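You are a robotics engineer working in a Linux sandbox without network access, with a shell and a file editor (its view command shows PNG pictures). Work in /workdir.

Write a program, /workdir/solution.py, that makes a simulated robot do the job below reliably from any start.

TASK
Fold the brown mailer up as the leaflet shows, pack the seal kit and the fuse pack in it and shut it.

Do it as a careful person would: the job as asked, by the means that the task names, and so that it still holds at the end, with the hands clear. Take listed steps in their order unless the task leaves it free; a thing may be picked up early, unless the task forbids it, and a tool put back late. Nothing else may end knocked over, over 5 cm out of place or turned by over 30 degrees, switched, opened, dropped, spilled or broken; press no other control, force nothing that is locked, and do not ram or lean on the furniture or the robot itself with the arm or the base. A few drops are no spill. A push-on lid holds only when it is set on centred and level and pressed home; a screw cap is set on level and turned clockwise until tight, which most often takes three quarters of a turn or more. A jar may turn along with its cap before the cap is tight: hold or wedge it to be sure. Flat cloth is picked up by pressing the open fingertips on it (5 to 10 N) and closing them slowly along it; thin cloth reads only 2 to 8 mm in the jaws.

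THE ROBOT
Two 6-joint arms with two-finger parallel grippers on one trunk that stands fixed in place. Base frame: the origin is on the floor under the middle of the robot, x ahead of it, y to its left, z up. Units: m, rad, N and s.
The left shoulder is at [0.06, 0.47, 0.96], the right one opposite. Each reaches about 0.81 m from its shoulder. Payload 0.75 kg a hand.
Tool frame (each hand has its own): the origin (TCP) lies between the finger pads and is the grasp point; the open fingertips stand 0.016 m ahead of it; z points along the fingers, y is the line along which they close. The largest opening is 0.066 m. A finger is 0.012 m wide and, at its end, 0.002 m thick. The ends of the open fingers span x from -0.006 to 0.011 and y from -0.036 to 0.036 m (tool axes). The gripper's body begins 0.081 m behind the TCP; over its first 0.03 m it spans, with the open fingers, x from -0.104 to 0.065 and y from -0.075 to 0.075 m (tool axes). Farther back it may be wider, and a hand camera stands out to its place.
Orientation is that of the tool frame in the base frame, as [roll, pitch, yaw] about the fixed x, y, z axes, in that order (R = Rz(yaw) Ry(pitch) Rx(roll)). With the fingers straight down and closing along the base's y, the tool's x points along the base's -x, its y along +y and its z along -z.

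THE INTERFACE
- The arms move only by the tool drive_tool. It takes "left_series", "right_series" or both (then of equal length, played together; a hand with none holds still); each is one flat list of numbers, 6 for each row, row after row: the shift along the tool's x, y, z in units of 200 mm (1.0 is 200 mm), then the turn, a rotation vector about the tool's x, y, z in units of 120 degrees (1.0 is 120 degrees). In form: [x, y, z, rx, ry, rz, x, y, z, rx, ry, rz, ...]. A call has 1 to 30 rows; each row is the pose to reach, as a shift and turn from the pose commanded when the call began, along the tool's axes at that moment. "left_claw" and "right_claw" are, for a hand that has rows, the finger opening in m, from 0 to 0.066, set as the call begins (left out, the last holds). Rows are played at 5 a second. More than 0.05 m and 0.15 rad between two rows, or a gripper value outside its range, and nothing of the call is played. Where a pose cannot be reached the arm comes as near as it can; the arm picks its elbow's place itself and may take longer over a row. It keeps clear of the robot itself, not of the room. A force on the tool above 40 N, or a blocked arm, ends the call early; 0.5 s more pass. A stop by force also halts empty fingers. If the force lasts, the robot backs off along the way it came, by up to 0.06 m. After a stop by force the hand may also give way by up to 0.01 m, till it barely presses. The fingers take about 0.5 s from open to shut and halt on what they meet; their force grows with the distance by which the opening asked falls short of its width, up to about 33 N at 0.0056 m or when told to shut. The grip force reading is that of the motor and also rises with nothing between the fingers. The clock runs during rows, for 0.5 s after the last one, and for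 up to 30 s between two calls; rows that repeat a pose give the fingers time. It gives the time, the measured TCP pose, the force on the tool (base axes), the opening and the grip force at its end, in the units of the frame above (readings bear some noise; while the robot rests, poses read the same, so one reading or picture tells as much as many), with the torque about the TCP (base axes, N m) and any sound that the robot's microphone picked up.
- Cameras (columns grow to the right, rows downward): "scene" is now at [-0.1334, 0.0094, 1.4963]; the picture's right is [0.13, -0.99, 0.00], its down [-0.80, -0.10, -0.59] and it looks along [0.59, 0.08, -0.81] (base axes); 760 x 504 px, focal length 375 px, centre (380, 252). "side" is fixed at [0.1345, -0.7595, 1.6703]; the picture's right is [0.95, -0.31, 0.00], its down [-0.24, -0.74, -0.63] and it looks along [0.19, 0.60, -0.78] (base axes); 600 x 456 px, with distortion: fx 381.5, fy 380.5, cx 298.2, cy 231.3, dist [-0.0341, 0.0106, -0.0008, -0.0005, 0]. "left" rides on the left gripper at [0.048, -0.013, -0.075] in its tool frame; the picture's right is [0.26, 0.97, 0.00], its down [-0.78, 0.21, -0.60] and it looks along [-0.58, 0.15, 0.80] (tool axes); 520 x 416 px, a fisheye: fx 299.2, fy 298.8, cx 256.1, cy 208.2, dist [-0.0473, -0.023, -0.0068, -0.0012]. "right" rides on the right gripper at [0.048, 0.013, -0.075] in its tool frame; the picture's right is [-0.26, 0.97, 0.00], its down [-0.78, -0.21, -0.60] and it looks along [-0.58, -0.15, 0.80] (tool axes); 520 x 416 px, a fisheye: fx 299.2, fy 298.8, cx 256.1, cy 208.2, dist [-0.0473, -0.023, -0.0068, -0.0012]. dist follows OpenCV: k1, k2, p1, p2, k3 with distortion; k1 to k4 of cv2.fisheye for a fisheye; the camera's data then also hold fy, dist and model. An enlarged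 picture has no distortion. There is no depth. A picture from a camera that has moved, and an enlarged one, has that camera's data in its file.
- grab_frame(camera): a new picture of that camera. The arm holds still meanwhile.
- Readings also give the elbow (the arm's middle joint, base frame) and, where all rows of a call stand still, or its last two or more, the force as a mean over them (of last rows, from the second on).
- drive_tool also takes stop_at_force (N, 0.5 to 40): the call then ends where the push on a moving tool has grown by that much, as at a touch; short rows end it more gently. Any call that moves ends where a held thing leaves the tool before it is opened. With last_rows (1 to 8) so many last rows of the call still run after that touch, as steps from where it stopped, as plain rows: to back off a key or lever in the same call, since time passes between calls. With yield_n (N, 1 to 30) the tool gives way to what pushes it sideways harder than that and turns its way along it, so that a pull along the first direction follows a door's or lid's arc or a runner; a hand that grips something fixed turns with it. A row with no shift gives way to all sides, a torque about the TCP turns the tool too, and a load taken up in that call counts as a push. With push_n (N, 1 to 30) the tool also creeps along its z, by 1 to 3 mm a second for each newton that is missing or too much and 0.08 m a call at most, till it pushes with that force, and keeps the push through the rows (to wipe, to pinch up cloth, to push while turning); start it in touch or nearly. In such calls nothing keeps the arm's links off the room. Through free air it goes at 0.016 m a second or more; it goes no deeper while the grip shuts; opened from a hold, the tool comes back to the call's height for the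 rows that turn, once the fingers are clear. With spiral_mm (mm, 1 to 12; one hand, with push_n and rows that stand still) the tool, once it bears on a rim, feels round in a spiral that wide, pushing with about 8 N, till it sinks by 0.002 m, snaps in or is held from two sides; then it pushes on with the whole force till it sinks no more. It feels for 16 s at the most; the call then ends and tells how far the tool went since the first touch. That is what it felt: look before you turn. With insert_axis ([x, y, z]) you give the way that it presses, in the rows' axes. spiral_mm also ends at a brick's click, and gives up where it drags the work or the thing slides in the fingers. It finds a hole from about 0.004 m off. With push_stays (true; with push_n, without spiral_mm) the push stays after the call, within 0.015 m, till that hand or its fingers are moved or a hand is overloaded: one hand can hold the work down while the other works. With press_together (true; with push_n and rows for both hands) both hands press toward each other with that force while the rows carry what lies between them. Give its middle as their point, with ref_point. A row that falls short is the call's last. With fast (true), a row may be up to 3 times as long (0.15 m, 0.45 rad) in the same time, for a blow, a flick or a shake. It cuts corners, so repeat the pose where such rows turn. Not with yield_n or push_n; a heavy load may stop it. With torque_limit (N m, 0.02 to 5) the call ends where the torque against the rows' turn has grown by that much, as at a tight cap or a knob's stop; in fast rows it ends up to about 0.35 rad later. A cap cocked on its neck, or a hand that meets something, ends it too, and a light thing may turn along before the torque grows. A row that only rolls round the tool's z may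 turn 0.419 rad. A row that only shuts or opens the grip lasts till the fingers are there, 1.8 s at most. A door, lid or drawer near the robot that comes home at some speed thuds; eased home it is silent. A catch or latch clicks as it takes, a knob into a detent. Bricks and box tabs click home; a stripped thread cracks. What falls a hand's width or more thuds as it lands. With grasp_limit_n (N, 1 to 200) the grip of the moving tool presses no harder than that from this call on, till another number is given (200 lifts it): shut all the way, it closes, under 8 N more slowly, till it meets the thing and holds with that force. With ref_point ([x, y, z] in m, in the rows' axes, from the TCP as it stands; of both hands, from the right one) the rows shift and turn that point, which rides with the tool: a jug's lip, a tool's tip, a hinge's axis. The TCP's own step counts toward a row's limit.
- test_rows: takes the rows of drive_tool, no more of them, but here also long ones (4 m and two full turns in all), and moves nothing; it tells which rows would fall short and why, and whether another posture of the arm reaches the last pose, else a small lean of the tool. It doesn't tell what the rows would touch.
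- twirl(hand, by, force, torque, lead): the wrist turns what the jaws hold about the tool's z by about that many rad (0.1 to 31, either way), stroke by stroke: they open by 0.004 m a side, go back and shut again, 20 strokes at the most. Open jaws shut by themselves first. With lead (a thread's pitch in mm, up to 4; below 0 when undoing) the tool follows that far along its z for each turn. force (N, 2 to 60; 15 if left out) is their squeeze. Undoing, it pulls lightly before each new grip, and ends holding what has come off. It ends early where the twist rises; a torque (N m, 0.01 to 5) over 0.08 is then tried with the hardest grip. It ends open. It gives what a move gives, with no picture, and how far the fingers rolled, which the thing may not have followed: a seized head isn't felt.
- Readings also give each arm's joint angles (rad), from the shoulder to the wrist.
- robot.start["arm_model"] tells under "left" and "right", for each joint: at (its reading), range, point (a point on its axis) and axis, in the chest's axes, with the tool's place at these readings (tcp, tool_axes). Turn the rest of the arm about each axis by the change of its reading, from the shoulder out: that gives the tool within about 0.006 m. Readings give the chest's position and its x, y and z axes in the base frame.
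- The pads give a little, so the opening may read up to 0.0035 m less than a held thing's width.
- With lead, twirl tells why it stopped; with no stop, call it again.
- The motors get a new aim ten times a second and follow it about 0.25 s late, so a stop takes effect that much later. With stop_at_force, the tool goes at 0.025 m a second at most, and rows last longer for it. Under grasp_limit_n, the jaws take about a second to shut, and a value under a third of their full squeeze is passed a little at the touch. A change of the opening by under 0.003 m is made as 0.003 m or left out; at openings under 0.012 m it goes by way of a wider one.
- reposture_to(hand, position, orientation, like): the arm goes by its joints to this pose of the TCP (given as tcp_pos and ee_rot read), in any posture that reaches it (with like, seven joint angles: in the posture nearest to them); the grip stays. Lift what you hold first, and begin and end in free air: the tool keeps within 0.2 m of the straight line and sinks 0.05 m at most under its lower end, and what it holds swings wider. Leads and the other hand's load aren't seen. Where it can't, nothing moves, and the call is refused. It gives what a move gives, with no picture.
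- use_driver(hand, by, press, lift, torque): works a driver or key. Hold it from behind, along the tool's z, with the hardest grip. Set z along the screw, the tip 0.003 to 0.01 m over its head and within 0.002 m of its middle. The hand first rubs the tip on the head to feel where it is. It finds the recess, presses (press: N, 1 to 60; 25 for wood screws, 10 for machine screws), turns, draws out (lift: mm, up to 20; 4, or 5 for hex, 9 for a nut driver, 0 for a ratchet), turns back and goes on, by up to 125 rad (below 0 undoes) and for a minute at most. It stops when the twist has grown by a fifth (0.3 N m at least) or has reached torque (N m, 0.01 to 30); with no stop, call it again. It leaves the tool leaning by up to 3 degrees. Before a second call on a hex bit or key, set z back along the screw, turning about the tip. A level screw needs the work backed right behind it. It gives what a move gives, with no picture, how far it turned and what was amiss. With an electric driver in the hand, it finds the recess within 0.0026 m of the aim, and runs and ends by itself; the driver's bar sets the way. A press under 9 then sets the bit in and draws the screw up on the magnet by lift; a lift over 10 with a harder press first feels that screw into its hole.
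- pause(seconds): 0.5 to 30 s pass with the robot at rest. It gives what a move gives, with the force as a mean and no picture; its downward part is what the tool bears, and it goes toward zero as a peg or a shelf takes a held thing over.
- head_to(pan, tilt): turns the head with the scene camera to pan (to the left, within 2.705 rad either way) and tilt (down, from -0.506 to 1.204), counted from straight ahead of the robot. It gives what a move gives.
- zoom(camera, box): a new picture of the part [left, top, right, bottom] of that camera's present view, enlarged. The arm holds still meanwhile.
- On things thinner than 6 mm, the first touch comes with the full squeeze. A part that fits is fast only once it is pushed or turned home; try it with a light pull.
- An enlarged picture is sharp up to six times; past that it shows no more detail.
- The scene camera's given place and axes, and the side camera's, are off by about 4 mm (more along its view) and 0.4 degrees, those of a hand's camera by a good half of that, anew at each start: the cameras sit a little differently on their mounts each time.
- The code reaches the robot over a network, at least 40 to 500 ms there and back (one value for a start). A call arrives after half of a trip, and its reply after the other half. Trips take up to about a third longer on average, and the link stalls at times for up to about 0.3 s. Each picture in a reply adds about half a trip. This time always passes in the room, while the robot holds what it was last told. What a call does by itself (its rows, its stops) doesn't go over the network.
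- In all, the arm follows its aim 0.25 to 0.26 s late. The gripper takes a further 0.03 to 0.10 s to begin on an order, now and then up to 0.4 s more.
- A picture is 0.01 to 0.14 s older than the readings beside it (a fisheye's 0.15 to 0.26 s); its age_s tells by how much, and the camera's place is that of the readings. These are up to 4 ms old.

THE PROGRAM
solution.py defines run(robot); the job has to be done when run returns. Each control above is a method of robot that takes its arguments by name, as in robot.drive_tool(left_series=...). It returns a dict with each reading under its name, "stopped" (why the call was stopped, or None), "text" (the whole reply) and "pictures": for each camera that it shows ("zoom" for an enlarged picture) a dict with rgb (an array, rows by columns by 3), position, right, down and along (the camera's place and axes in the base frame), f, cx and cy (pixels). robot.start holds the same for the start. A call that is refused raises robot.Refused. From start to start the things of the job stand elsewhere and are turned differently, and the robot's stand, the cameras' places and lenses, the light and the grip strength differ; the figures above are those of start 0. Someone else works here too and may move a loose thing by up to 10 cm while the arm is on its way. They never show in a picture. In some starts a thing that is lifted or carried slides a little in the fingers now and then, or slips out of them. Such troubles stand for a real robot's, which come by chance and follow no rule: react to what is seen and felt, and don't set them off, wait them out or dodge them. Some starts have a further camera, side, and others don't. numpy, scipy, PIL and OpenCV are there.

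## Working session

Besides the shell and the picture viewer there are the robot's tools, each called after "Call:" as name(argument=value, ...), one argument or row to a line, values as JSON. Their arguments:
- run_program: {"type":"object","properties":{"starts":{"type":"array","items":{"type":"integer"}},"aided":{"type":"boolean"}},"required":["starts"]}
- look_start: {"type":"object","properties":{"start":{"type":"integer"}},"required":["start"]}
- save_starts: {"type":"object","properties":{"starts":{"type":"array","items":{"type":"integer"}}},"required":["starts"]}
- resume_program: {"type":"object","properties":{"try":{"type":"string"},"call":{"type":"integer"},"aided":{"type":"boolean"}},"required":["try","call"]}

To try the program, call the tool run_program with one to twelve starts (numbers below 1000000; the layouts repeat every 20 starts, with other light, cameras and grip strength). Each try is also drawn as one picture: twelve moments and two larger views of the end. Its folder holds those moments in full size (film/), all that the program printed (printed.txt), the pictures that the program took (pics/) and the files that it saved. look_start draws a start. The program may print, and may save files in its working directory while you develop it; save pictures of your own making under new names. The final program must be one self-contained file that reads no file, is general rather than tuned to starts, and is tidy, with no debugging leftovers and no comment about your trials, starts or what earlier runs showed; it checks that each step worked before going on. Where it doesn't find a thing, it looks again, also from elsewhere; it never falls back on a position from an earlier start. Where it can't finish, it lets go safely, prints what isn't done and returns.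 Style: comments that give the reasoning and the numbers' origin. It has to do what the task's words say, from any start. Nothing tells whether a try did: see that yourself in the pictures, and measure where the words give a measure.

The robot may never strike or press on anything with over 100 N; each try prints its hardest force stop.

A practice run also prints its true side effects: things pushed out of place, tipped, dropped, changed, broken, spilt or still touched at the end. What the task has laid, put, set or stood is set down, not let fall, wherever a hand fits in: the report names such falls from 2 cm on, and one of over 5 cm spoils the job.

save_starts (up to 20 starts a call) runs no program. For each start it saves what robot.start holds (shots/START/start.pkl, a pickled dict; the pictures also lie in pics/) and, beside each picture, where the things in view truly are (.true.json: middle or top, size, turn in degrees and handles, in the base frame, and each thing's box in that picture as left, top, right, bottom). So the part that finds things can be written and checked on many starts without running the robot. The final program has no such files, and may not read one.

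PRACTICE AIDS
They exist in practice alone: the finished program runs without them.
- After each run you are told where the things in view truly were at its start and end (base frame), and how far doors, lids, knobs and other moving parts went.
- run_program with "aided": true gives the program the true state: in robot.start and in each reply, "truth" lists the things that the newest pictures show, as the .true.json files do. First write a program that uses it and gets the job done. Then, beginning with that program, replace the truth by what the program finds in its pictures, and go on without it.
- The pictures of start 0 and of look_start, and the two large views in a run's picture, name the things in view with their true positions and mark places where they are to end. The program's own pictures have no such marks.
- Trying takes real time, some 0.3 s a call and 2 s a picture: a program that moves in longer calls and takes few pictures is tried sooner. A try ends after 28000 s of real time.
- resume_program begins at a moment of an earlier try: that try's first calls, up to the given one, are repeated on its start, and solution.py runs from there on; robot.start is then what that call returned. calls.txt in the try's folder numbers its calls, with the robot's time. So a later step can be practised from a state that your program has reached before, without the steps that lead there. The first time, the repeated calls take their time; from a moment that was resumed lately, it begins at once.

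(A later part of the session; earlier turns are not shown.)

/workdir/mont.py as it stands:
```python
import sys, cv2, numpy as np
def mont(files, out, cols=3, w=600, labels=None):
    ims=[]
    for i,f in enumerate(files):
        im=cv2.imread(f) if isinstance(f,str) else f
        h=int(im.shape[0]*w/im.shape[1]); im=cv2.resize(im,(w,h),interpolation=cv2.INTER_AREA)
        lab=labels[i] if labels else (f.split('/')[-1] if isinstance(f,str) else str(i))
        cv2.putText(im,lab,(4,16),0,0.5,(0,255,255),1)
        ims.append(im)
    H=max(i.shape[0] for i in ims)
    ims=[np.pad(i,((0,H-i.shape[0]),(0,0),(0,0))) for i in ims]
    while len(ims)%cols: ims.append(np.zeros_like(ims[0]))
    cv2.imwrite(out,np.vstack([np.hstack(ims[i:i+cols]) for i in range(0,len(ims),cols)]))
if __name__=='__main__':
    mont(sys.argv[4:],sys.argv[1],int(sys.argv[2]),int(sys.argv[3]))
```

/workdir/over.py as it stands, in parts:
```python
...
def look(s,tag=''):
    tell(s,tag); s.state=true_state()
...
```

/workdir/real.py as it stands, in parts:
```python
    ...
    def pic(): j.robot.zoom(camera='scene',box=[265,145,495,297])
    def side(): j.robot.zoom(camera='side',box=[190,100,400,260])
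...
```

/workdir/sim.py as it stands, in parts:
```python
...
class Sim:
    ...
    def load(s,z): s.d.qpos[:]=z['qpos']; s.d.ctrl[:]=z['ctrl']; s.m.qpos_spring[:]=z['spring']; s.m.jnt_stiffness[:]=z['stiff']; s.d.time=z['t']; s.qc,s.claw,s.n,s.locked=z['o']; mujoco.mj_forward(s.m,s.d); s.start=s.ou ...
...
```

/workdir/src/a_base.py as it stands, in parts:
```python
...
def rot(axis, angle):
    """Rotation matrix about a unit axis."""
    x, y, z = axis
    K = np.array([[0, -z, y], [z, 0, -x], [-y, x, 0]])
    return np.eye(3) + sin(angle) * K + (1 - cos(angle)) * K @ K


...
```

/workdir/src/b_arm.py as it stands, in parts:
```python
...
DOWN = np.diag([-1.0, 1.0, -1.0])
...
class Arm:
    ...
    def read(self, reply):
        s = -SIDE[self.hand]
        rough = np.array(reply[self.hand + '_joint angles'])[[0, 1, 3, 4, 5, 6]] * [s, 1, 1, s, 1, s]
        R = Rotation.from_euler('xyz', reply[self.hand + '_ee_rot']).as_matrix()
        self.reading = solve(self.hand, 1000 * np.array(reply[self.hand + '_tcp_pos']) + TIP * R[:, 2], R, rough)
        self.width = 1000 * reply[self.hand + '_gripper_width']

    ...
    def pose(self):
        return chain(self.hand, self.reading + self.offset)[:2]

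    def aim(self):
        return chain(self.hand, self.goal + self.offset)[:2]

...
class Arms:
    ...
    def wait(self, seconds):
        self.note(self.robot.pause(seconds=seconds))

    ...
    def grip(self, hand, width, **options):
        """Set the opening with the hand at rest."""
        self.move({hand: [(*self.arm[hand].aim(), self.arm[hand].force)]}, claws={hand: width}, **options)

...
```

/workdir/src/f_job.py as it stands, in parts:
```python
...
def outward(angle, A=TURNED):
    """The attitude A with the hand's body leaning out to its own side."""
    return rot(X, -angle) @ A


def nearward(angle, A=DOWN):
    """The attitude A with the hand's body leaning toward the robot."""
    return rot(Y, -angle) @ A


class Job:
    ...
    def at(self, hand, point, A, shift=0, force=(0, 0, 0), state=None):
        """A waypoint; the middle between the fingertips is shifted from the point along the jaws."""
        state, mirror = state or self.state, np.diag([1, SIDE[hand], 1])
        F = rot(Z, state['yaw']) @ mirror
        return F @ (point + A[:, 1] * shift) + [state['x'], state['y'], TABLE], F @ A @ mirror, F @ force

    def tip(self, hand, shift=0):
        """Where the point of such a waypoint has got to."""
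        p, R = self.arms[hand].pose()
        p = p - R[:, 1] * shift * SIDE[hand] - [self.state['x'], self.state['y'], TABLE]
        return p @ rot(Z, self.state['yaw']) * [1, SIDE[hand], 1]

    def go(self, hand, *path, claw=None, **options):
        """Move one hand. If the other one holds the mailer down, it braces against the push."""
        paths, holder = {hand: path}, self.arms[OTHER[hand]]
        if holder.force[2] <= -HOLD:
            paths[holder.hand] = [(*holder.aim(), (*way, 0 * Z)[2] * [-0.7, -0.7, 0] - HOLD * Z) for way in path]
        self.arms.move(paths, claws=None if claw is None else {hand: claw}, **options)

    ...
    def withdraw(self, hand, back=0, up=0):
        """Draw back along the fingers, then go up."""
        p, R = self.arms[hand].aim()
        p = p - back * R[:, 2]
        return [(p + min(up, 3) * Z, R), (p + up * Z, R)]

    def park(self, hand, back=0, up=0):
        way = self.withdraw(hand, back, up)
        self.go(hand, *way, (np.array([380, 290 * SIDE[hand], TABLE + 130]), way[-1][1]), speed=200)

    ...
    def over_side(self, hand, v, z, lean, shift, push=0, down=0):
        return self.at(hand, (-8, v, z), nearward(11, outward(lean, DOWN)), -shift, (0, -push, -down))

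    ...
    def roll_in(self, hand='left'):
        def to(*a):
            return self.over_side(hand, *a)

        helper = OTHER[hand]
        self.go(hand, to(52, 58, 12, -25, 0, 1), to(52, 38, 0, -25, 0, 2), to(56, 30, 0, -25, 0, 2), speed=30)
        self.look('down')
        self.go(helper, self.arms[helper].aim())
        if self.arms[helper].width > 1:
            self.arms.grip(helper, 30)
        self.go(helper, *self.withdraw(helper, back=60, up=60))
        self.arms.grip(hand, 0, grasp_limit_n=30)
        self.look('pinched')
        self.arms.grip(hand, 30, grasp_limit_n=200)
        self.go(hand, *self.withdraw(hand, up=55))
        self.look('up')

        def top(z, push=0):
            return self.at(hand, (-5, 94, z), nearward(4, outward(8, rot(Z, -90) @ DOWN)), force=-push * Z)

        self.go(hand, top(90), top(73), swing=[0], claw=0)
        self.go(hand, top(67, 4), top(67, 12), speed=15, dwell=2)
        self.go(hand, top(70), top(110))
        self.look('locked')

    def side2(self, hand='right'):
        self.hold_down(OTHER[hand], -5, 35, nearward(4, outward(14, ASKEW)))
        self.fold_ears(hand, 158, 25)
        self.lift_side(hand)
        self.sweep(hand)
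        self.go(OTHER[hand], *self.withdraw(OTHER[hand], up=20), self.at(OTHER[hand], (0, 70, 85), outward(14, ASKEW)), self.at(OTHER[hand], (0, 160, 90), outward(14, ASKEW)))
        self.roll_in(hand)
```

```bash
cd /workdir && cat sim.py; cat last.sh; cat runs/047_start6/printed.txt | head -70
```

```text
"""Local stand-in for the robot (my own rough model)."""
import sys,json,glob,pickle,time,mujoco,os
for f in('a_base','b_arm','c_mailer'): exec(open(f'/workdir/src/{f}.py').read())
LONG={'front':'front wall','back':'back wall','lid':'lid','tuck':'tuck flap'}
for s_ in SIDE:
    for a_,b_ in(('front ear',)*2,('back ear',)*2,('wing','lid wing'),('outer','outer wall'),('top','wall top'),('inner','inner wall')): LONG[s_+' '+a_]=s_+' '+b_
V=lambda v:' '.join('%.6g'%x for x in np.ravel(v)); M=lambda v:V(np.array(v,float)/1000)
ITEMS={'seal kit':(125,52,19),'fuse pack':(110,48,18)}
def layout(st):
    T={}
    for f in glob.glob(f'/workdir/shots/{st%20}/pics/*.true.json'):
        for t in json.load(open(f))['things']: T.setdefault(t['name'],t)
    return T
def build(st,P):
    T=layout(st); m=T['brown mailer']; psi=m['yaw']+90; meshes=[]
    def mesh(pts): meshes.append(f'<mesh name="m{len(meshes)}" vertex="{M(pts)}"/>'); return f'm{len(meshes)-1}'
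    def panel(n):
        par,way,cr,o=PANELS[n]; area=cv2.contourArea(o.astype(np.float32))
        c=f'name="{n}" mass="{area*0.5e-6}" friction="{P["card"]}" contype="2" conaffinity="3" rgba=".85 .65 .42 1"'
        g=f'<geom type="box" pos="{M([*o.mean(0),THICK/2])}" size="{M([*np.abs(o-o.mean(0)).min(0),THICK/2])}" {c}/>' if len(o)==4 else f'<geom type="mesh" mesh="{mesh([[*p,z] for p in o for z in(0,THICK)])}" {c}/>'
        k=P['k']*np.linalg.norm(o[0]-o[-1])/1000
        j=f'<joint name="{n}" pos="{M(way*cr+Z*THICK/2)}" axis="{V(np.cross(way,Z))}" stiffness="{k}" damping="{k*0.02}" armature="3e-5" frictionloss="{k*0.105}" solimpfriction="0.99 0.99 0.001" solreffriction="0.005 1" range="-90 {110 if n[-3:] in ("top","ner") else 175}" solreflimit="0.005 1" solimplimit="0.99 0.998 0.001"/>' if par else '<freejoint name="floor"/>'
        pos='' if par else f'pos="{m["centre"][0]} {m["centre"][1]} 0.74" euler="0 0 {psi}"'
        return f'<body name="{n}" {pos}>{j}{g}'+''.join(panel(c) for c in PANELS if PANELS[c][0]==n)+'</body>'
    def arm(h):
        K=STIFFNESS/1000; J=lambda i,ax:f'<joint name="{h}{i}" axis="{ax}" damping="{K[i]*0.1}" armature="{K[i]*0.002}" frictionloss="{K[i]*FRICTION[i]}" solimpfriction="0.99 0.99 0.001" solreffriction="0.005 1"/>'
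        ct='contype="4" conaffinity="11"' if h=='left' else 'contype="8" conaffinity="7"'
        G=lambda n,x:f'<geom name="{h}:{n}" {x} {ct} mass="0.05" friction="{P["finger"]}" rgba=".2 .2 .22 1"/>'
        box=lambda n,lo,hi:G(n,f'gap="{P["near"]/1000}" type="box" pos="{M((np.array(lo)+hi)/2+[0,0,HAND])}" size="{M((np.array(hi)-lo)/2)}"')
        fing=''.join(f'<body gravcomp="1"><joint name="{h}f{s}" type="slide" axis="0 {s} 0" damping="60" armature="0.2"/>'+G(f'finger{s}',f'type="mesh" condim="4" priority="1" solref="0.012 1" solimp="0.98 0.998 0.001" mesh="{mesh([[x*w,s*y,HAND-d] for d,w,ys in((0.1,6,(0.6,2)),(4,7,(0.6,3.5)),(63,28,(10,26)),(88,20,(10,26))) for x in(1,-1) for y in ys])}"')+''.join(G(f'finger{s}{x}{d}',f'type="sphere" size="0.001" pos="{M([x*5,s*0.9,HAND-d])}" priority="1"').replace('mass="0.05"','mass="0"') for x in(1,-1) for d in(1,4))+'</body>' for s in(1,-1))
        hand=box('rail',(-30,-75,-116),(25,75,-91))+box('motor',(-25,-25,-200),(25,25,-116))+box('d405',(-115,-22,-151),(-60,22,-106))+box('mount',(-60,-15,-151),(-25,15,-125))+box('fish',(40,-13*SIDE[h]-11,-110),(65,-13*SIDE[h]+11,-86))
        return f'''<body pos="{M(shoulder(h))}" gravcomp="1">{J(0,"0 0 1")}{J(1,"0 1 0")}{G("upper",f'type="box" pos="0.01 0 .16" size=".03 .035 .16"')}
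<body pos="{M([UPPER_X,0,UPPER_Z])}" gravcomp="1">{J(2,"0 1 0")}{J(3,"0 0 1")}{G("fore",'type="box" pos="0 0 .15" size=".022 .035 .16"')}
<body pos="0 0 .3" gravcomp="1">{J(4,"0 1 0")}{J(5,"0 0 1")}{hand}{fing}</body></body></body>'''
    lf=[max(.6,m['centre'][0]+.305)+.045,m['centre'][1]+.07,.872]
    items=''.join(f'<body name="{n}" pos="{T[n]["centre"][0]} {T[n]["centre"][1]} {0.74+s[2]/2000}" euler="0 0 {T[n]["yaw"]}"><freejoint name="{n}"/><geom name="{n}" type="box" size="{M(np.array(s)/2)}" mass="0.04" friction="0.5" contype="1" conaffinity="3" rgba="{c} 1"/></body>' for (n,s),c in zip(ITEMS.items(),('.15 .35 .7','.95 .75 .15')))
    body=panel('floor')+arm('left')+arm('right')
    act=''.join(f'<position joint="{h}{i}" kp="{STIFFNESS[i]/1000}"/>' for h in SIDE for i in range(6))+''.join(f'<position joint="{h}f{s}" kp="11800" forcerange="-{P["grip"]} {P["grip"]}"/>' for h in SIDE for s in(1,-1))
    return f'''<mujoco><option timestep="0.002" integrator="implicitfast" cone="elliptic" impratio="10" iterations="30" tolerance="1e-7"><flag multiccd="enable"/></option>
<default><geom solref="0.005 1" solimp="0.99 0.998 0.001"/></default><asset>{''.join(meshes)}</asset><worldbody>
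<geom name="table" type="plane" pos="0.5 0 0.74" size=".39 .6 .1" friction="{P['table']}" contype="1" conaffinity="3" rgba=".33 .3 .3 1"/>
<geom name="deck" type="box" pos="0 0 0.823" size=".18 .6 .01" contype="1" conaffinity="3" rgba=".28 .27 .27 1"/>
<geom name="leaflet" type="box" pos="{V(lf)}" xyaxes="{V(rot(Y,18)[:,:2].T)}" size=".002 .21 .139" contype="1" conaffinity="3" rgba="1 .95 .88 1"/>
{items}{body}</worldbody><equality>{''.join(f'<joint joint1="{h}f1" joint2="{h}f-1" solref="0.005 1" solimp="0.99 0.99 0.001"/>' for h in SIDE)}</equality><actuator>{act}</actuator></mujoco>'''
class Sim:
    class Refused(Exception): pass
    def __init__(s,st,**P):
        s.P=P={'card':.5,'finger':.6,'table':.55,'k':1.,'set':1.,'grip':30,'off':0,'near':6,**P}; s.m=m=mujoco.MjModel.from_xml_string(build(st,P)); s.d=d=mujoco.MjData(m)
        real=pickle.load(open(f'/workdir/shots/{st%20}/start.pkl','rb')); s.rng=np.random.default_rng(st)
        s.ix={h:[m.joint(f'{h}{i}').qposadr[0] for i in range(6)] for h in SIDE}; s.names=[n for n in PANELS if n!='floor']; s.hx=[m.joint(n).qposadr[0] for n in s.names]
        s.off={h:s.rng.normal(size=6)*[.015,.015,.015,.04,.04,.04]*P['off'] for h in SIDE}
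        s.qc={h:Arm(h,real).reading for h in SIDE}; s.claw={h:.033 for h in SIDE}; s.n=0; s.film=[]; s.locked=set(); s.touch={}; s.view=None
        for i,h in enumerate(SIDE):
            d.qpos[s.ix[h]]=s.qc[h]+s.off[h]; d.ctrl[6*i:6*i+6]=s.target(h)
            for k in(1,-1): d.joint(f'{h}f{k}').qpos=.033
        d.ctrl[12:]=.033; s.gn=[m.geom(i).name for i in range(m.ngeom)]; s.faces={}; s.run(0.2); s.start=s.out()
        s.cam=dict(position=np.array([-0.1356,0,1.4944]),along=np.array([np.cos(.95),0,-np.sin(.95)]),right=np.array([0,-1.,0]),f=375.,cx=380.,cy=252.); s.cam['down']=np.cross(s.cam['along'],s.cam['right'])
    def save(s): return dict(qpos=s.d.qpos.copy(),ctrl=s.d.ctrl.copy(),spring=s.m.qpos_spring.copy(),stiff=s.m.jnt_stiffness.copy(),t=s.d.time,o=(dict(s.qc),dict(s.claw),s.n,set(s.locked)))
    def load(s,z): s.d.qpos[:]=z['qpos']; s.d.ctrl[:]=z['ctrl']; s.m.qpos_spring[:]=z['spring']; s.m.jnt_stiffness[:]=z['stiff']; s.d.time=z['t']; s.qc,s.claw,s.n,s.locked=z['o']; mujoco.mj_forward(s.m,s.d); s.start=s.out()
    def target(s,h):
        q=s.qc[h]; tip,R,A,O=chain(h,q); return q-SAG*np.cross(A,O[3]+100*R[:,2]-O)[:,2]+s.off[h]
    def run(s,T):
        m,d=s.m,s.d; c0=d.ctrl[:12].copy(); c1=np.r_[s.target('left'),s.target('right')]; n=max(1,int(round(T/0.04))); cl=np.repeat([s.claw['left'],s.claw['right']],2); Fs=[]
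        for i in range(n):
            d.ctrl[:12]=c0+(c1-c0)*(i+1)/n; d.ctrl[12:]+=np.clip(cl-d.ctrl[12:],-.0027,.0027)
            if i>20 and abs(d.qvel).max()<0.05: d.time+=0.04
            else: mujoco.mj_step(m,d,20)
            if i>=n-5: Fs.append(s.forces())
            a=np.degrees(d.qpos[s.hx]); r=np.degrees(m.qpos_spring[s.hx]); e=a-r; sg=np.sign(e); f=s.P['set']
            for e0,c,rate in((20.3,.55*f,1),(13.7,.6*f,.008)):
                r=r+rate*sg*np.maximum(0,abs(a-r)-e0-(1/c-1)*abs(r))*c
            m.qpos_spring[s.hx]=np.radians(r)
        for h in SIDE:
            b=d.body(h+' inner'); f=d.body('floor'); p=f.xmat.reshape(3,3).T@(b.xpos+b.xmat.reshape(3,3)@[0,.229*SIDE[h],.0014]-f.xpos)*1000
            if h not in s.locked and abs(p[1]*SIDE[h]-91.8)<1.8 and p[2]<7 and d.joint(h+' inner').qpos>1:
                s.locked.add(h); print('   click',h)
                for k in(' outer',' top',' inner'): j=m.joint(h+k); m.qpos_spring[j.qposadr]=np.pi/2; j.stiffness=3
        F={h:np.median([f[h] for f in Fs],0) for h in SIDE}
        s.F=F
        if s.view: s.film.append((s.n+1,d.qpos.copy()))
        return max(np.linalg.norm(f) for f in F.values())
    def forces(s):
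        m,d=s.m,s.d
        F={h:np.zeros(3) for h in SIDE}; w=np.zeros(6)
        for i in range(d.ncon):
            c=d.contact[i]; a,b=s.gn[c.geom1],s.gn[c.geom2]
            if ':' in a+b or {a,b}&{'leaflet','deck'} or({a,b}&set(ITEMS) and 'table' not in(a,b)):
                mujoco.mj_contactForce(m,d,i,w); f=c.frame.reshape(3,3).T@w[:3]
                for g,k in((a,-1),(b,1)):
                    if ':' in g: F[g.split(':')[0]]+=k*f
                if 'finger' not in a+b or {a,b}&{'leaflet','deck'}: s.touch[a+'/'+b]=max(s.touch.get(a+'/'+b,-99),round(float(w[0]),1) if w[0]>0 else -round(float(c.dist)*1000))
        return F
    def state(s):
        f=s.d.body('floor'); R=f.xmat.reshape(3,3)
        return dict(x=f.xpos[0]*1000,y=f.xpos[1]*1000,yaw=np.degrees(np.arctan2(R[1,0],R[0,0])),**dict(zip(s.names,np.degrees(s.d.qpos[s.hx]))))
    def out(s,stopped=None,pics={}):
        d=s.d; r={'stopped':stopped,'pictures':pics,'time':d.time,'text':''}; s.n+=1
        if s.touch: print('   touch',s.n,' '.join('%s=%s'%(k.replace('left','L').replace('right','R'),'%gN'%v if v>0 else '%gmm'%-v) for k,v in s.touch.items())); s.touch={}
        for h in SIDE:
            q=d.qpos[s.ix[h]]-s.off[h]; p,R=chain(h,q)[:2]; g=-SIDE[h]
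            r[h+'_tcp_pos']=(p-TIP*R[:,2])/1000; r[h+'_ee_rot']=Rotation.from_matrix(R).as_euler('xyz'); r[h+'_joint angles']=np.insert(q*[g,1,1,g,1,g],2,0); r[h+'_gripper_width']=max(0,2*d.joint(h+'f1').qpos[0])
        T=[]
        for n,b in(('brown mailer','floor'),*((k,k) for k in ITEMS)):
            R=d.body(b).xmat.reshape(3,3); T.append(dict(name=n,centre=d.body(b).xpos.round(3).tolist(),yaw=round(np.degrees(np.arctan2(R[1,0],R[0,0]))-90*(b=='floor'),1),tilt=round(np.degrees(np.arccos(min(1,R[2,2]))))))
        for n in s.names: T.append(dict(name='brown mailer '+LONG[n],now=round(float(np.degrees(d.joint(n).qpos[0])),1),pivot=d.joint(n).xanchor.round(3).tolist()))
        r['truth']=T; return r
    def drive_tool(s,**k):
        H=[h for h in SIDE if h+'_series' in k]; rows={}; warn=set(); lim=3 if k.get('fast') else 1
        for h in H:
            p0,R0=chain(h,s.qc[h])[:2]; p0=p0-TIP*R0[:,2]; pp,RR=p0,R0; q=s.qc[h]; rows[h]=[]
            for r in np.reshape(k[h+'_series'],(-1,6)):
                p=p0+R0@r[:3]*200; R=R0@Rotation.from_rotvec(r[3:]*120,degrees=True).as_matrix(); q1=solve(h,p+TIP*R[:,2],R,q)
                if np.linalg.norm(p-pp)>50*lim or Rotation.from_matrix(RR.T@R).magnitude()>0.15*lim: raise s.Refused('row too long %.1f %.3f'%(np.linalg.norm(p-pp),Rotation.from_matrix(RR.T@R).magnitude()))
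                if min((q1-Q_MIN).min(),(Q_MAX-q1).min())<0.12: warn.add(h+' limit q%d'%(1+np.argmin(np.minimum(q1-Q_MIN,Q_MAX-q1))))
                if q1[4]<0.2: warn.add(h+' singular')
                if abs(q1-q).max()>0.4: warn.add(h+' jump')
                pp,RR,q=p,R,q1; rows[h].append(q)
            assert len(rows[h])<=30
            if h+'_claw' in k: s.claw[h]=k[h+'_claw']/2 if k[h+'_claw']>0 else -0.002
        if warn: print('   WARN',s.n+1,warn)
        stop=None
        for i in range(len(rows[h])):
            for h in H: s.qc[h]=rows[h][i]
            F=s.run(0.2)
            if s.P.get('trace')==s.n+1: print('    ',i,*[f.round(1) for f in s.F.values()],*['%s=%.0f'%kv for kv in s.state().items() if abs(kv[1])>2])
            if F>35:
                stop='force'; print('   STOP',s.n+1,'row',i,{h:f.round() for h,f in s.F.items()})
                for h in SIDE: s.qc[h]=s.d.qpos[s.ix[h]]-s.off[h]
                break
        s.run(0.8); return s.out(stop)
    def reposture_to(s,hand,position,orientation,like=None):
        R=Rotation.from_euler('xyz',orientation).as_matrix(); q=solve(hand,np.array(position)*1000+TIP*R[:,2],R); q0=s.qc[hand]
        for t in np.linspace(0,1,8): s.qc[hand]=q0+(q-q0)*t; s.run(0.2)
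        s.run(0.8); return s.out()
    def pause(s,seconds): s.run(seconds+0.3); return s.out()
    def head_to(s,pan,tilt): return s.out()
    def grab_frame(s,camera): s.d.time+=0.5; return s.out(pics={camera:dict(s.cam,rgb=s.render(s.cam,760,504))})
    def zoom(s,camera,box):
        l,t,r,b=box; k=min(760/(r-l),504/(b-t)); c=dict(s.cam,f=375*k,cx=(380-l)*k,cy=(252-t)*k); s.d.time+=0.5
        return s.out(pics={'zoom':dict(c,rgb=s.render(c,int((r-l)*k),int((b-t)*k)))})
    def polys(s,g):
        if g not in s.faces:
            from scipy.spatial import ConvexHull
            m=s.m; k=m.geom_dataid[g]
            P=m.mesh_vert[m.mesh_vertadr[k]:][:m.mesh_vertnum[k]].astype(float) if m.geom_type[g]==7 else np.array([[x,y,z] for x in(1,-1) for y in(1,-1) for z in((0,-1) if m.geom_type[g]==0 else(1,-1))])*m.geom_size[g]
            F=[]
            for e in ConvexHull(P).equations:
                if any(n@e[:3]>0.9999 for _,n in F): continue
                Q=P[abs(P@e[:3]+e[3])<2e-5]; c=Q-Q.mean(0); a=c[0]; F.append((Q[np.argsort(np.arctan2(c@np.cross(e[:3],a),c@a))],e[:3]))
            s.faces[g]=F
        return s.faces[g]
    def render(s,c,W,H,lines=False):
        im=np.full((H,W,3),170,np.uint8); zb=np.zeros((H,W),np.float32); C=np.array([c['right'],c['down'],c['along']]); L=unit([-.3,.25,1])
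        for g in range(s.m.ngeom):
            if s.m.geom_type[g]==2: continue
            if lines and s.gn[g].split(':')[-1] in('upper','leaflet','fore'): continue
            R=s.d.geom_xmat[g].reshape(3,3); t=C@(s.d.geom_xpos[g]-c['position'])
            for Q,n in s.polys(g):
                P=Q@(C@R).T+t; nc=C@R@n; k=nc@P[0]
                if k>=-1e-6: continue
                if P[:,2].min()<0.05:
                    O=[]
                    for a,b in zip(P,np.roll(P,-1,0)):
                        if a[2]>=.05: O.append(a)
                        if (a[2]<.05)!=(b[2]<.05): O.append(a+(b-a)*(.05-a[2])/(b[2]-a[2]))
                    if not O: continue
                    P=np.array(O)
                uv=P[:,:2]/P[:,2:]*c['f']+[c['cx']-.5,c['cy']-.5]; x0,y0=np.maximum(0,np.floor(uv.min(0))).astype(int); x1,y1=np.minimum([W,H],np.ceil(uv.max(0))+1).astype(int)
                if x1<=x0 or y1<=y0: continue
                gx=np.arange(x0,x1,dtype=np.float32)[None]; gy=np.arange(y0,y1,dtype=np.float32)[:,None]; dist=None; mid=uv.mean(0)
                for a,b in zip(uv,np.roll(uv,-1,0)):
                    e=unit([a[1]-b[1],b[0]-a[0]]); e*=np.sign(e@(mid-a)); dd=float(e[0])*(gx-float(a[0]))+float(e[1])*(gy-float(a[1])); dist=dd if dist is None else np.minimum(dist,dd)
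                iz=(float(nc[0]/k/c['f'])*(gx+.5-float(c['cx']))+float(nc[2]/k))+float(nc[1]/k/c['f'])*(gy+.5-float(c['cy'])); mk=(dist>0)&(iz>zb[y0:y1,x0:x1])
                col=s.m.geom_rgba[g,:3]*255*(0.62+0.38*(R@n)@L)*(2 if lines and ':' in s.gn[g] else 1)
                zb[y0:y1,x0:x1][mk]=iz[mk]; im[y0:y1,x0:x1][mk]=col
                if lines: im[y0:y1,x0:x1][mk&(dist<0.6)]=col*0.5
        return im if lines else cv2.GaussianBlur(im,(0,0),0.7)
    def sheet(s,out,az=180,el=30,at=(0,0,60),span=420,n=12,cols=4,calls=None,W=360,H=270):
        F=[f for f in s.film if not calls or calls[0]<=f[0]<=calls[1]]; q=s.d.qpos.copy(); ims=[]
        for i in np.linspace(0,len(F)-1,n).round().astype(int):
            s.d.qpos[:]=F[i][1]; mujoco.mj_kinematics(s.m,s.d); a=-np.array([cos(az)*cos(el),sin(az)*cos(el),sin(el)]); r=unit(np.cross(a,Z))
            c=dict(position=s.d.body('floor').xpos+np.array(at)/1000-a*0.6,along=a,right=r,down=np.cross(a,r),f=W*600/span,cx=W/2,cy=H/2)
            im=s.render(c,W,H,True); cv2.putText(im,str(F[i][0]),(3,14),0,.5,(255,255,0)); ims.append(im)
        s.d.qpos[:]=q; mujoco.mj_kinematics(s.m,s.d); cv2.imwrite(out,np.vstack([np.hstack(ims[i:i+cols]) for i in range(0,n,cols)])[:,:,::-1])
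#!/bin/bash
# last.sh cols width [first] [count] : montage of the newest run's pictures
cd /workdir; date; D=${D:-$(ls -d runs/* | sort -V | tail -1)}; echo $D
python mont.py tmp/a.png ${1:-3} ${2:-520} $(ls $D/pics/*.png | grep -v /000_ | sort -V | tail -n +${3:-1} | head -${4:-24})
0 299s begin 405 -15 0.6 | back=88 lid=-22 lo=90 lt=80 li=99 rfe=-7 rbe=-13  w 0 30 e 0 0
9 325s ear 405 -15 0.6 | front=88 lfe=90 rbe=161  w 0 0 e 2 3
10 327s left 405 -15 0.6 | rbe=94  w 0 0 e 2 1
14 339s ear 405 -15 0.6 | rfe=172  w 0 0 e 2 1
15 342s left 405 -15 0.6 | rfe=102  w 0 0 e 2 1
20 353s   z0 0.6 dz 52.0 short -0.4 405 -15 0.6 | rt=12 ri=43  w 0 66 e 2 6
21 355s pried 405 -15 0.6 | rt=-1 ri=18  w 0 66 e 2 1
23 359s under 405 -15 0.6 | ro=5 rt=3 ri=22  w 0 40 e 2 2
24 364s up 405 -15 0.6 | ro=87 ri=19  w 0 40 e 2 5
25 367s free 405 -15 0.6 | ro=44 rt=1  w 0 40 e 2 2
28 371s upright 405 -15 0.6 | ro=88  w 0 66 e 2 1
29 373s over 405 -15 0.6 | rbe=96 ro=91 rt=53 ri=42  w 0 66 e 2 1
30 374s held 405 -15 0.6 | rbe=95 ro=85 rt=61 ri=44  w 0 50 e 2 1
33 379s down 405 -15 0.6 | rfe=92 rbe=92 ro=88 rt=93  w 0 50 e 1 1
36 384s pinched 405 -8 0.9 | rfe=90 rbe=90 rt=90 ri=74  w 0 20 e 2 3
38 387s up 395 -17 -0.5 | rt=86 ri=61 tilt 23 w 0 30 e 2 3
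  > 40 heard click, click
41 394s locked 298 -111 88.5 | lid=-24 rt=80 ri=101 tilt 18 w 0 8 e 2 4
45 399s end 287 -289 88.5 |  tilt 18 w 0 8 e 3 1
```

View /workdir/start0/pics/000_scene.png

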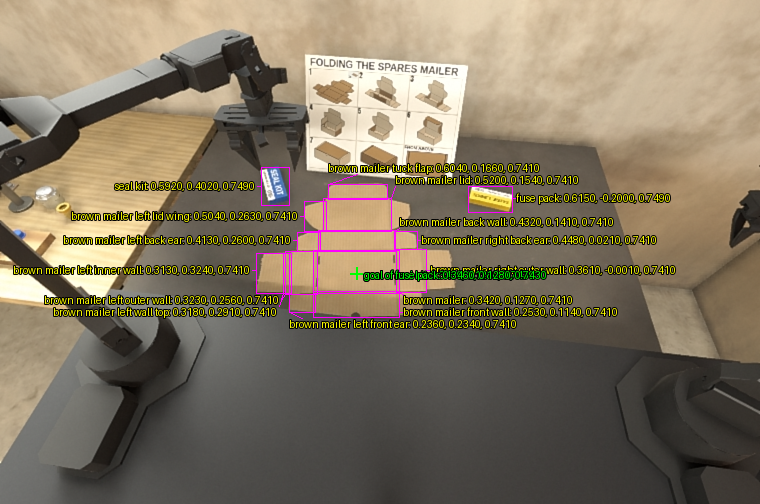

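```bash
cd /workdir && cat > tmp/x.py <<'E'
hand='right'
def to(*a): return j.over_side(hand,*a)
j.go(hand, to(52, 58, 12, -25, 0, 1), to(52, 38, 0, -25, 0, 2), to(55, 29, -9, -25, 0, 2), speed=30); j.look('down')
j.arms.grip(hand,32); j.look('half')
j.go(hand, to(69, 20, -9, -16, 0, 1), speed=30); j.look('lower')
j.arms.grip(hand,0); j.look('pinched')
j.arms.wait(1); j.look('pinched')
j.arms.grip(hand,40); j.look('open')
j.go(hand, *j.withdraw(hand, up=65)); pic(); side(); j.look('up')
def top(z, push=0): return j.at(hand, (-5, 94, z), nearward(4, outward(8, rot(Z, -90) @ DOWN)), force=-push * Z)
j.go(hand, top(90), top(73), swing=[0], claw=0)
j.go(hand, top(67, 4), top(67, 12), speed=15, dwell=2)
j.go(hand, top(70), top(110)); j.look('locked')
j.park('right'); j.park('left'); pic(); side(); j.look('end')
E
python real.py stay=047:32 tmp/x.py
```

```text
resume at call 174 (less trailing pictures)
```

Call:
resume_program(
  try="047_start6",
  call=174,
  aided=true,
)

```text
start 6: the program ran to its end; ended at 401 s after 17 calls; force stops 0; side effects: none; picture: runs/048_start6/film.png
truly, at the start (base frame, m): brown mailer middle [0.343, -0.005, 0.741], turned -83.0 degrees; seal kit middle [0.539, 0.279, 0.749], turned 55.0 degrees; brown mailer inside top [0.347, -0.004, 0.743], turned -83.0 degrees; fuse pack middle [0.5, -0.23, 0.749], turned -88.0 degrees; brown mailer left outer wall middle [0.327, 0.124, 0.741], turned to -0.0 degrees (shut 90.0, open 0.0); brown mailer left wall top middle [0.323, 0.159, 0.741], turned to 0.0 degrees (shut 90.0, open 0.0); brown mailer left inner wall middle [0.318, 0.193, 0.741], turned to 0.0 degrees (shut 90.0, open 0.0); brown mailer left back ear middle [0.416, 0.126, 0.741], turned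 to 0.0 degrees (shut 90.0, open 0.0); brown mailer left front ear middle [0.239, 0.104, 0.741], turned to -0.0 degrees (shut 90.0, open 0.0); brown mailer back wall middle [0.433, 0.006, 0.741], turned to -0.0 degrees (shut 90.0, open 0.0); brown mailer front wall middle [0.253, -0.016, 0.741], turned to 0.0 degrees (shut 90.0, open 0.0); brown mailer left lid wing middle [0.508, 0.127, 0.741], turned to 0.0 degrees (shut 90.0, open 0.0); brown mailer lid middle [0.521, 0.017, 0.741], turned to -0.0 degrees (shut 90.0, open 0.0); brown mailer right outer wall middle [0.359, -0.134, 0.741], turned to -0.0 degrees (shut 90.0, open 0.0); brown mailer right back ear middle [0.446, -0.114, 0.741], turned to 0.0 degrees (shut 90.0, open 0.0); brown mailer right front ear middle [0.269, -0.136, 0.741], turned to -0.0 degrees (shut 90.0, open 0.0)
truly, at the end (base frame, m): brown mailer middle [0.407, -0.003, 0.741], turned -91.0 degrees; seal kit middle [0.545, 0.275, 0.749], turned 57.0 degrees; brown mailer inside top [0.411, -0.003, 0.743], turned -91.0 degrees; fuse pack middle [0.5, -0.23, 0.749], turned -88.0 degrees; brown mailer right inner wall middle [0.405, -0.109, 0.804], turned to 62.1 degrees (shut 90.0, open 0.0); brown mailer right lid wing middle [0.489, -0.115, 0.858], turned to -0.5 degrees (shut 90.0, open 0.0); brown mailer right outer wall middle [0.404, -0.121, 0.766], turned to 50.4 degrees (shut 90.0, open 0.0); brown mailer left wall top middle [0.409, 0.093, 0.805], turned to 80.3 degrees (shut 90.0, open 0.0); brown mailer left lid wing middle [0.494, 0.106, 0.858], turned to -1.0 degrees (shut 90.0, open 0.0); brown mailer right front ear middle [0.371, -0.097, 0.772], turned to 90.0 degrees (shut 90.0, open 0.0); brown mailer left outer wall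 middle [0.409, 0.096, 0.773], turned to 89.6 degrees (shut 90.0, open 0.0); brown mailer left inner wall middle [0.409, 0.089, 0.775], turned to 98.9 degrees (shut 90.0, open 0.0); brown mailer left back ear middle [0.443, 0.092, 0.773], turned to 89.5 degrees (shut 90.0, open 0.0); brown mailer lid middle [0.491, -0.005, 0.857], turned to -21.6 degrees (shut 90.0, open 0.0); brown mailer front wall middle [0.347, -0.001, 0.773], turned to 88.2 degrees (shut 90.0, open 0.0); brown mailer back wall middle [0.467, -0.004, 0.773], turned to 88.1 degrees (shut 90.0, open 0.0)
truly, parts that move: brown mailer left outer wall turns from 90 (shut) to 0 (open) degrees: -0 at the start, -0 to 89.6 on the way, 89.6 at the end; brown mailer left wall top turns from 90 (shut) to 0 (open) degrees: 0 at the start, 0 to 80.4 on the way, 80.3 at the end; brown mailer left inner wall turns from 90 (shut) to 0 (open) degrees: 0 at the start, 0 to 98.9 on the way, 98.9 at the end; brown mailer left back ear turns from 90 (shut) to 0 (open) degrees: 0 at the start, 0 to 89.5 on the way, 89.5 at the end; brown mailer left front ear turns from 90 (shut) to 0 (open) degrees: -0 at the start, -0 to -0 on the way, -0 at the end; brown mailer back wall turns from 90 (shut) to 0 (open) degrees: -0 at the start, -0 to 88.3 on the way, 88.1 at the end; brown mailer front wall turns from 90 (shut) to 0 (open) degrees: 0 at the start, 0 to 88.2 on the way, 88.2 at the end; brown mailer left lid wing turns from 90 (shut) to 0 (open) degrees: 0 at the start, -1 to 0 on the way, -1 at the end
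0 377s begin 405 -15 0.6 | front=88 back=88 lo=90 lt=80 li=99 rfe=102 rbe=94 ro=86 rt=62 ri=44  w 0 50 e 0 0
2 380s down 405 -15 0.6 | rfe=93 ro=89 rt=94  w 0 50 e 1 2
3 382s half 406 -10 0.0 | rbe=92 rt=99 ri=51  w 0 33 e 1 2
4 383s lower 407 -9 0.0 | ri=56  w 0 32 e 1 1
5 384s pinched 411 0 -0.9 | rfe=90 rt=69 ri=111  w 0 10 e 1 4
6 386s pinched 411 1 -0.6 |   w 0 10 e 1 4
7 388s open 411 0 -0.3 | rbe=90 ri=92  w 0 40 e 1 4
10 390s up 407 -3 -1.2 | lid=-22 ro=52 rt=54 ri=62  w 0 40 e 1 3
13 396s locked 407 -3 -1.2 |   w 0 0 e 1 2
17 400s end 407 -3 -1.2 | lbe=90  w 0 0 e 1 2
```

```bash
cd /workdir && cat > tmp/x.py <<'E'
hand='right'
j.arms.grip(hand,0,grasp_limit_n=5); j.look('light')
p,R=j.arms[hand].aim(); p=j.arms[hand].pose()[0]
j.go(hand,(p,R),(p-2*Z,R,-6*Z),speed=15); j.look('drag6'); print(j.tip(hand))
j.go(hand,(p-4*Z,R,-12*Z),speed=15,dwell=2); j.look('drag12'); print(j.tip(hand))
j.go(hand,(p-4*Z,R),speed=15)
j.arms.grip(hand,40,grasp_limit_n=200); j.look('open')
j.go(hand, *j.withdraw(hand, up=65)); j.look('up')
def top(z, push=0): return j.at(hand, (-5, 94, z), nearward(4, outward(8, rot(Z, -90) @ DOWN)), force=-push * Z)
j.go(hand, top(90), top(73), swing=[0], claw=0)
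j.go(hand, top(67, 4), top(67, 12), speed=15, dwell=2)
j.go(hand, top(70), top(110)); j.look('locked')
j.park('right'); j.park('left'); pic(); side(); j.look('end')
E
python real.py stay=048:6 tmp/x.py
```

```text
resume at call 180 (less trailing pictures)
```

Call:
resume_program(
  try="048_start6",
  call=180,
  aided=true,
)

```text
start 6: the program ran to its end; ended at 407 s after 14 calls; force stops 0; side effects: none; picture: runs/049_start6/film.png
truly, at the start (base frame, m): brown mailer middle [0.343, -0.005, 0.741], turned -83.0 degrees; seal kit middle [0.539, 0.279, 0.749], turned 55.0 degrees; brown mailer inside top [0.347, -0.004, 0.743], turned -83.0 degrees; fuse pack middle [0.5, -0.23, 0.749], turned -88.0 degrees; brown mailer left outer wall middle [0.327, 0.124, 0.741], turned to -0.0 degrees (shut 90.0, open 0.0); brown mailer left wall top middle [0.323, 0.159, 0.741], turned to 0.0 degrees (shut 90.0, open 0.0); brown mailer left inner wall middle [0.318, 0.193, 0.741], turned to 0.0 degrees (shut 90.0, open 0.0); brown mailer left back ear middle [0.416, 0.126, 0.741], turned to 0.0 degrees (shut 90.0, open 0.0); brown mailer left front ear middle [0.239, 0.104, 0.741], turned to -0.0 degrees (shut 90.0, open 0.0); brown mailer back wall middle [0.433, 0.006, 0.741], turned to -0.0 degrees (shut 90.0, open 0.0); brown mailer front wall middle [0.253, -0.016, 0.741], turned to 0.0 degrees (shut 90.0, open 0.0); brown mailer left lid wing middle [0.508, 0.127, 0.741], turned to 0.0 degrees (shut 90.0, open 0.0); brown mailer lid middle [0.521, 0.017, 0.741], turned to -0.0 degrees (shut 90.0, open 0.0); brown mailer right outer wall middle [0.359, -0.134, 0.741], turned to -0.0 degrees (shut 90.0, open 0.0); brown mailer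 right back ear middle [0.446, -0.114, 0.741], turned to 0.0 degrees (shut 90.0, open 0.0); brown mailer right front ear middle [0.269, -0.136, 0.741], turned to -0.0 degrees (shut 90.0, open 0.0)
truly, at the end (base frame, m): brown mailer middle [0.412, 0.001, 0.741], turned -90.0 degrees; seal kit middle [0.545, 0.275, 0.749], turned 57.0 degrees; brown mailer inside top [0.416, 0.001, 0.743], turned -90.0 degrees; fuse pack middle [0.5, -0.23, 0.749], turned -88.0 degrees; brown mailer right wall top middle [0.411, -0.094, 0.805], turned to 79.5 degrees (shut 90.0, open 0.0); brown mailer right lid wing middle [0.494, -0.11, 0.858], turned to -0.5 degrees (shut 90.0, open 0.0); brown mailer left wall top middle [0.412, 0.096, 0.805], turned to 80.3 degrees (shut 90.0, open 0.0); brown mailer left lid wing middle [0.495, 0.111, 0.858], turned to -1.0 degrees (shut 90.0, open 0.0); brown mailer right outer wall middle [0.411, -0.098, 0.773], turned to 89.7 degrees (shut 90.0, open 0.0); brown mailer left outer wall middle [0.412, 0.099, 0.773], turned to 89.6 degrees (shut 90.0, open 0.0); brown mailer right inner wall middle [0.411, -0.091, 0.775], turned to 99.7 degrees (shut 90.0, open 0.0); brown mailer left inner wall middle [0.412, 0.092, 0.775], turned to 98.9 degrees (shut 90.0, open 0.0); brown mailer right back ear middle [0.444, -0.094, 0.772], turned to 89.8 degrees (shut 90.0, open 0.0); brown mailer left back ear middle [0.446, 0.096, 0.772], turned to 89.5 degrees (shut 90.0, open 0.0); brown mailer front wall middle [0.352, 0.001, 0.773], turned to 89.2 degrees (shut 90.0, open 0.0); brown mailer lid middle [0.494, 0.0, 0.858], turned to -21.7 degrees (shut 90.0, open 0.0)
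truly, parts that move: brown mailer left outer wall turns from 90 (shut) to 0 (open) degrees: -0 at the start, -0 to 89.6 on the way, 89.6 at the end; brown mailer left wall top turns from 90 (shut) to 0 (open) degrees: 0 at the start, 0 to 80.3 on the way, 80.3 at the end; brown mailer left inner wall turns from 90 (shut) to 0 (open) degrees: 0 at the start, 0 to 98.9 on the way, 98.9 at the end; brown mailer left back ear turns from 90 (shut) to 0 (open) degrees: 0 at the start, 0 to 89.5 on the way, 89.5 at the end; brown mailer left front ear turns from 90 (shut) to 0 (open) degrees: -0 at the start, -0 to 89.5 on the way, 89.5 at the end; brown mailer back wall turns from 90 (shut) to 0 (open) degrees: -0 at the start, -0 to 89.1 on the way, 89.1 at the end; brown mailer front wall turns from 90 (shut) to 0 (open) degrees: 0 at the start, 0 to 89.2 on the way, 89.2 at the end; brown mailer left lid wing turns from 90 (shut) to 0 (open) degrees: 0 at the start, -1 to 0 on the way, -1 at the end
0 386s begin 411 1 -0.6 | front=88 lfe=90 lbe=90 lo=90 lt=80 li=99 rfe=90 rbe=90 ro=90 rt=69 ri=111  w 0 10 e 0 0
2 388s light 411 1 -0.6 |   w 0 11 e 1 4
3 390s drag6 411 1 -0.6 | rt=79 ri=101  w 0 11 e 1 2
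[-8.59276483 96.75820241 19.59145951]
  > 4 heard click, click
4 391s drag12 411 0 -0.6 |   w 0 12 e 1 7
[-9.8365977  96.48730207 13.15879291]
6 394s open 412 1 -0.3 |   w 0 40 e 1 6
7 396s up 412 1 -0.3 |   w 0 40 e 1 2
10 402s locked 412 1 -0.3 |   w 0 0 e 1 2
14 406s end 412 1 -0.3 | back=89 lid=-22  w 0 0 e 2 1
```

```bash
cd /workdir
python - <<'E'
s=open('src/f_job.py').read()
a=s.index("        self.go(hand, to(52, 58, 12, -25, 0, 1)"); b=s.index("    def side2")
s=s[:a]+'''        self.go(hand, to(52, 58, 12, -25, 0, 1), to(52, 38, 0, -25, 0, 2), to(55, 29, -9, -25, 0, 2), speed=30)
        self.look('down')
        self.go(helper, self.arms[helper].aim())
        if self.arms[helper].width > 1:
            self.arms.grip(helper, 30)
        self.go(helper, *self.withdraw(helper, back=60, up=60))
        self.arms.grip(hand, 32)
        self.go(hand, to(69, 20, -9, -16, 0, 1), speed=30)
        self.arms.grip(hand, 0)
        self.look('pinched')
        self.arms.grip(hand, 0, grasp_limit_n=5)
        p, R = self.arms[hand].pose()[0], self.arms[hand].aim()[1]
        self.go(hand, (p, R), (p - 2 * Z, R, -6 * Z), (p - 4 * Z, R, -12 * Z), speed=10, dwell=2)
        self.go(hand, (p - 4 * Z, R))
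        self.arms.grip(hand, 40, grasp_limit_n=200)
        self.go(hand, *self.withdraw(hand, up=75))
        self.look('locked')

'''+s[b:]
open('src/f_job.py','w').write(s)
E
./last.sh 2 760; cat shots/6/pics/000_scene.true.json | python -c "
import json,sys
for t in json.load(sys.stdin)['things']: print(json.dumps(t)[:420])" | grep -v -e outer -e inner -e ear -e 'wall top'
```

```text
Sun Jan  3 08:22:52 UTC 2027
runs/049_start6
{"name": "brown mailer", "centre": [0.343, -0.005, 0.741], "size": [0.196, 0.118, 0.003], "yaw": -83.0, "tilt": 0, "foot_top_z": [0.74, 0.743], "box": [370, 240, 442, 277]}
{"name": "seal kit", "centre": [0.539, 0.279, 0.749], "size": [0.125, 0.052, 0.019], "yaw": 55.0, "tilt": 0, "foot_top_z": [0.74, 0.759], "box": [301, 181, 340, 212]}
{"name": "brown mailer inside", "top": [0.347, -0.004, 0.743], "size": [0.152, 0.091], "yaw": -83.0}
{"name": "fuse pack", "centre": [0.5, -0.23, 0.749], "size": [0.11, 0.048, 0.018], "yaw": -88.0, "tilt": 0, "foot_top_z": [0.74, 0.758], "box": [464, 211, 504, 229]}
{"name": "brown mailer back wall", "centre": [0.433, 0.006, 0.741], "moves": "turns", "axis": [0.12, -0.99, 0.0], "pivot": [0.401, 0.002, 0.741], "now": -0.0, "shut_open": [90.0, 0.0], "box": [371, 223, 437, 241]}
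{"name": "brown mailer front wall", "centre": [0.253, -0.016, 0.741], "moves": "turns", "axis": [-0.12, 0.99, 0.0], "pivot": [0.284, -0.012, 0.741], "now": 0.0, "shut_open": [90.0, 0.0], "box": [371, 276, 444, 298]}
{"name": "brown mailer left lid wing", "centre": [0.508, 0.127, 0.741], "handles": [[0.517, 0.151, 0.741]], "moves": "turns", "axis": [0.99, 0.12, 0.0], "pivot": [0.509, 0.103, 0.741], "now": 0.0, "shut_open": [90.0, 0.0], "box": [357, 197, 374, 223]}
{"name": "brown mailer lid", "centre": [0.521, 0.017, 0.741], "moves": "turns", "axis": [0.12, -0.99, 0.0], "pivot": [0.464, 0.01, 0.741], "now": -0.0, "shut_open": [90.0, 0.0], "box": [374, 195, 432, 224]}
```

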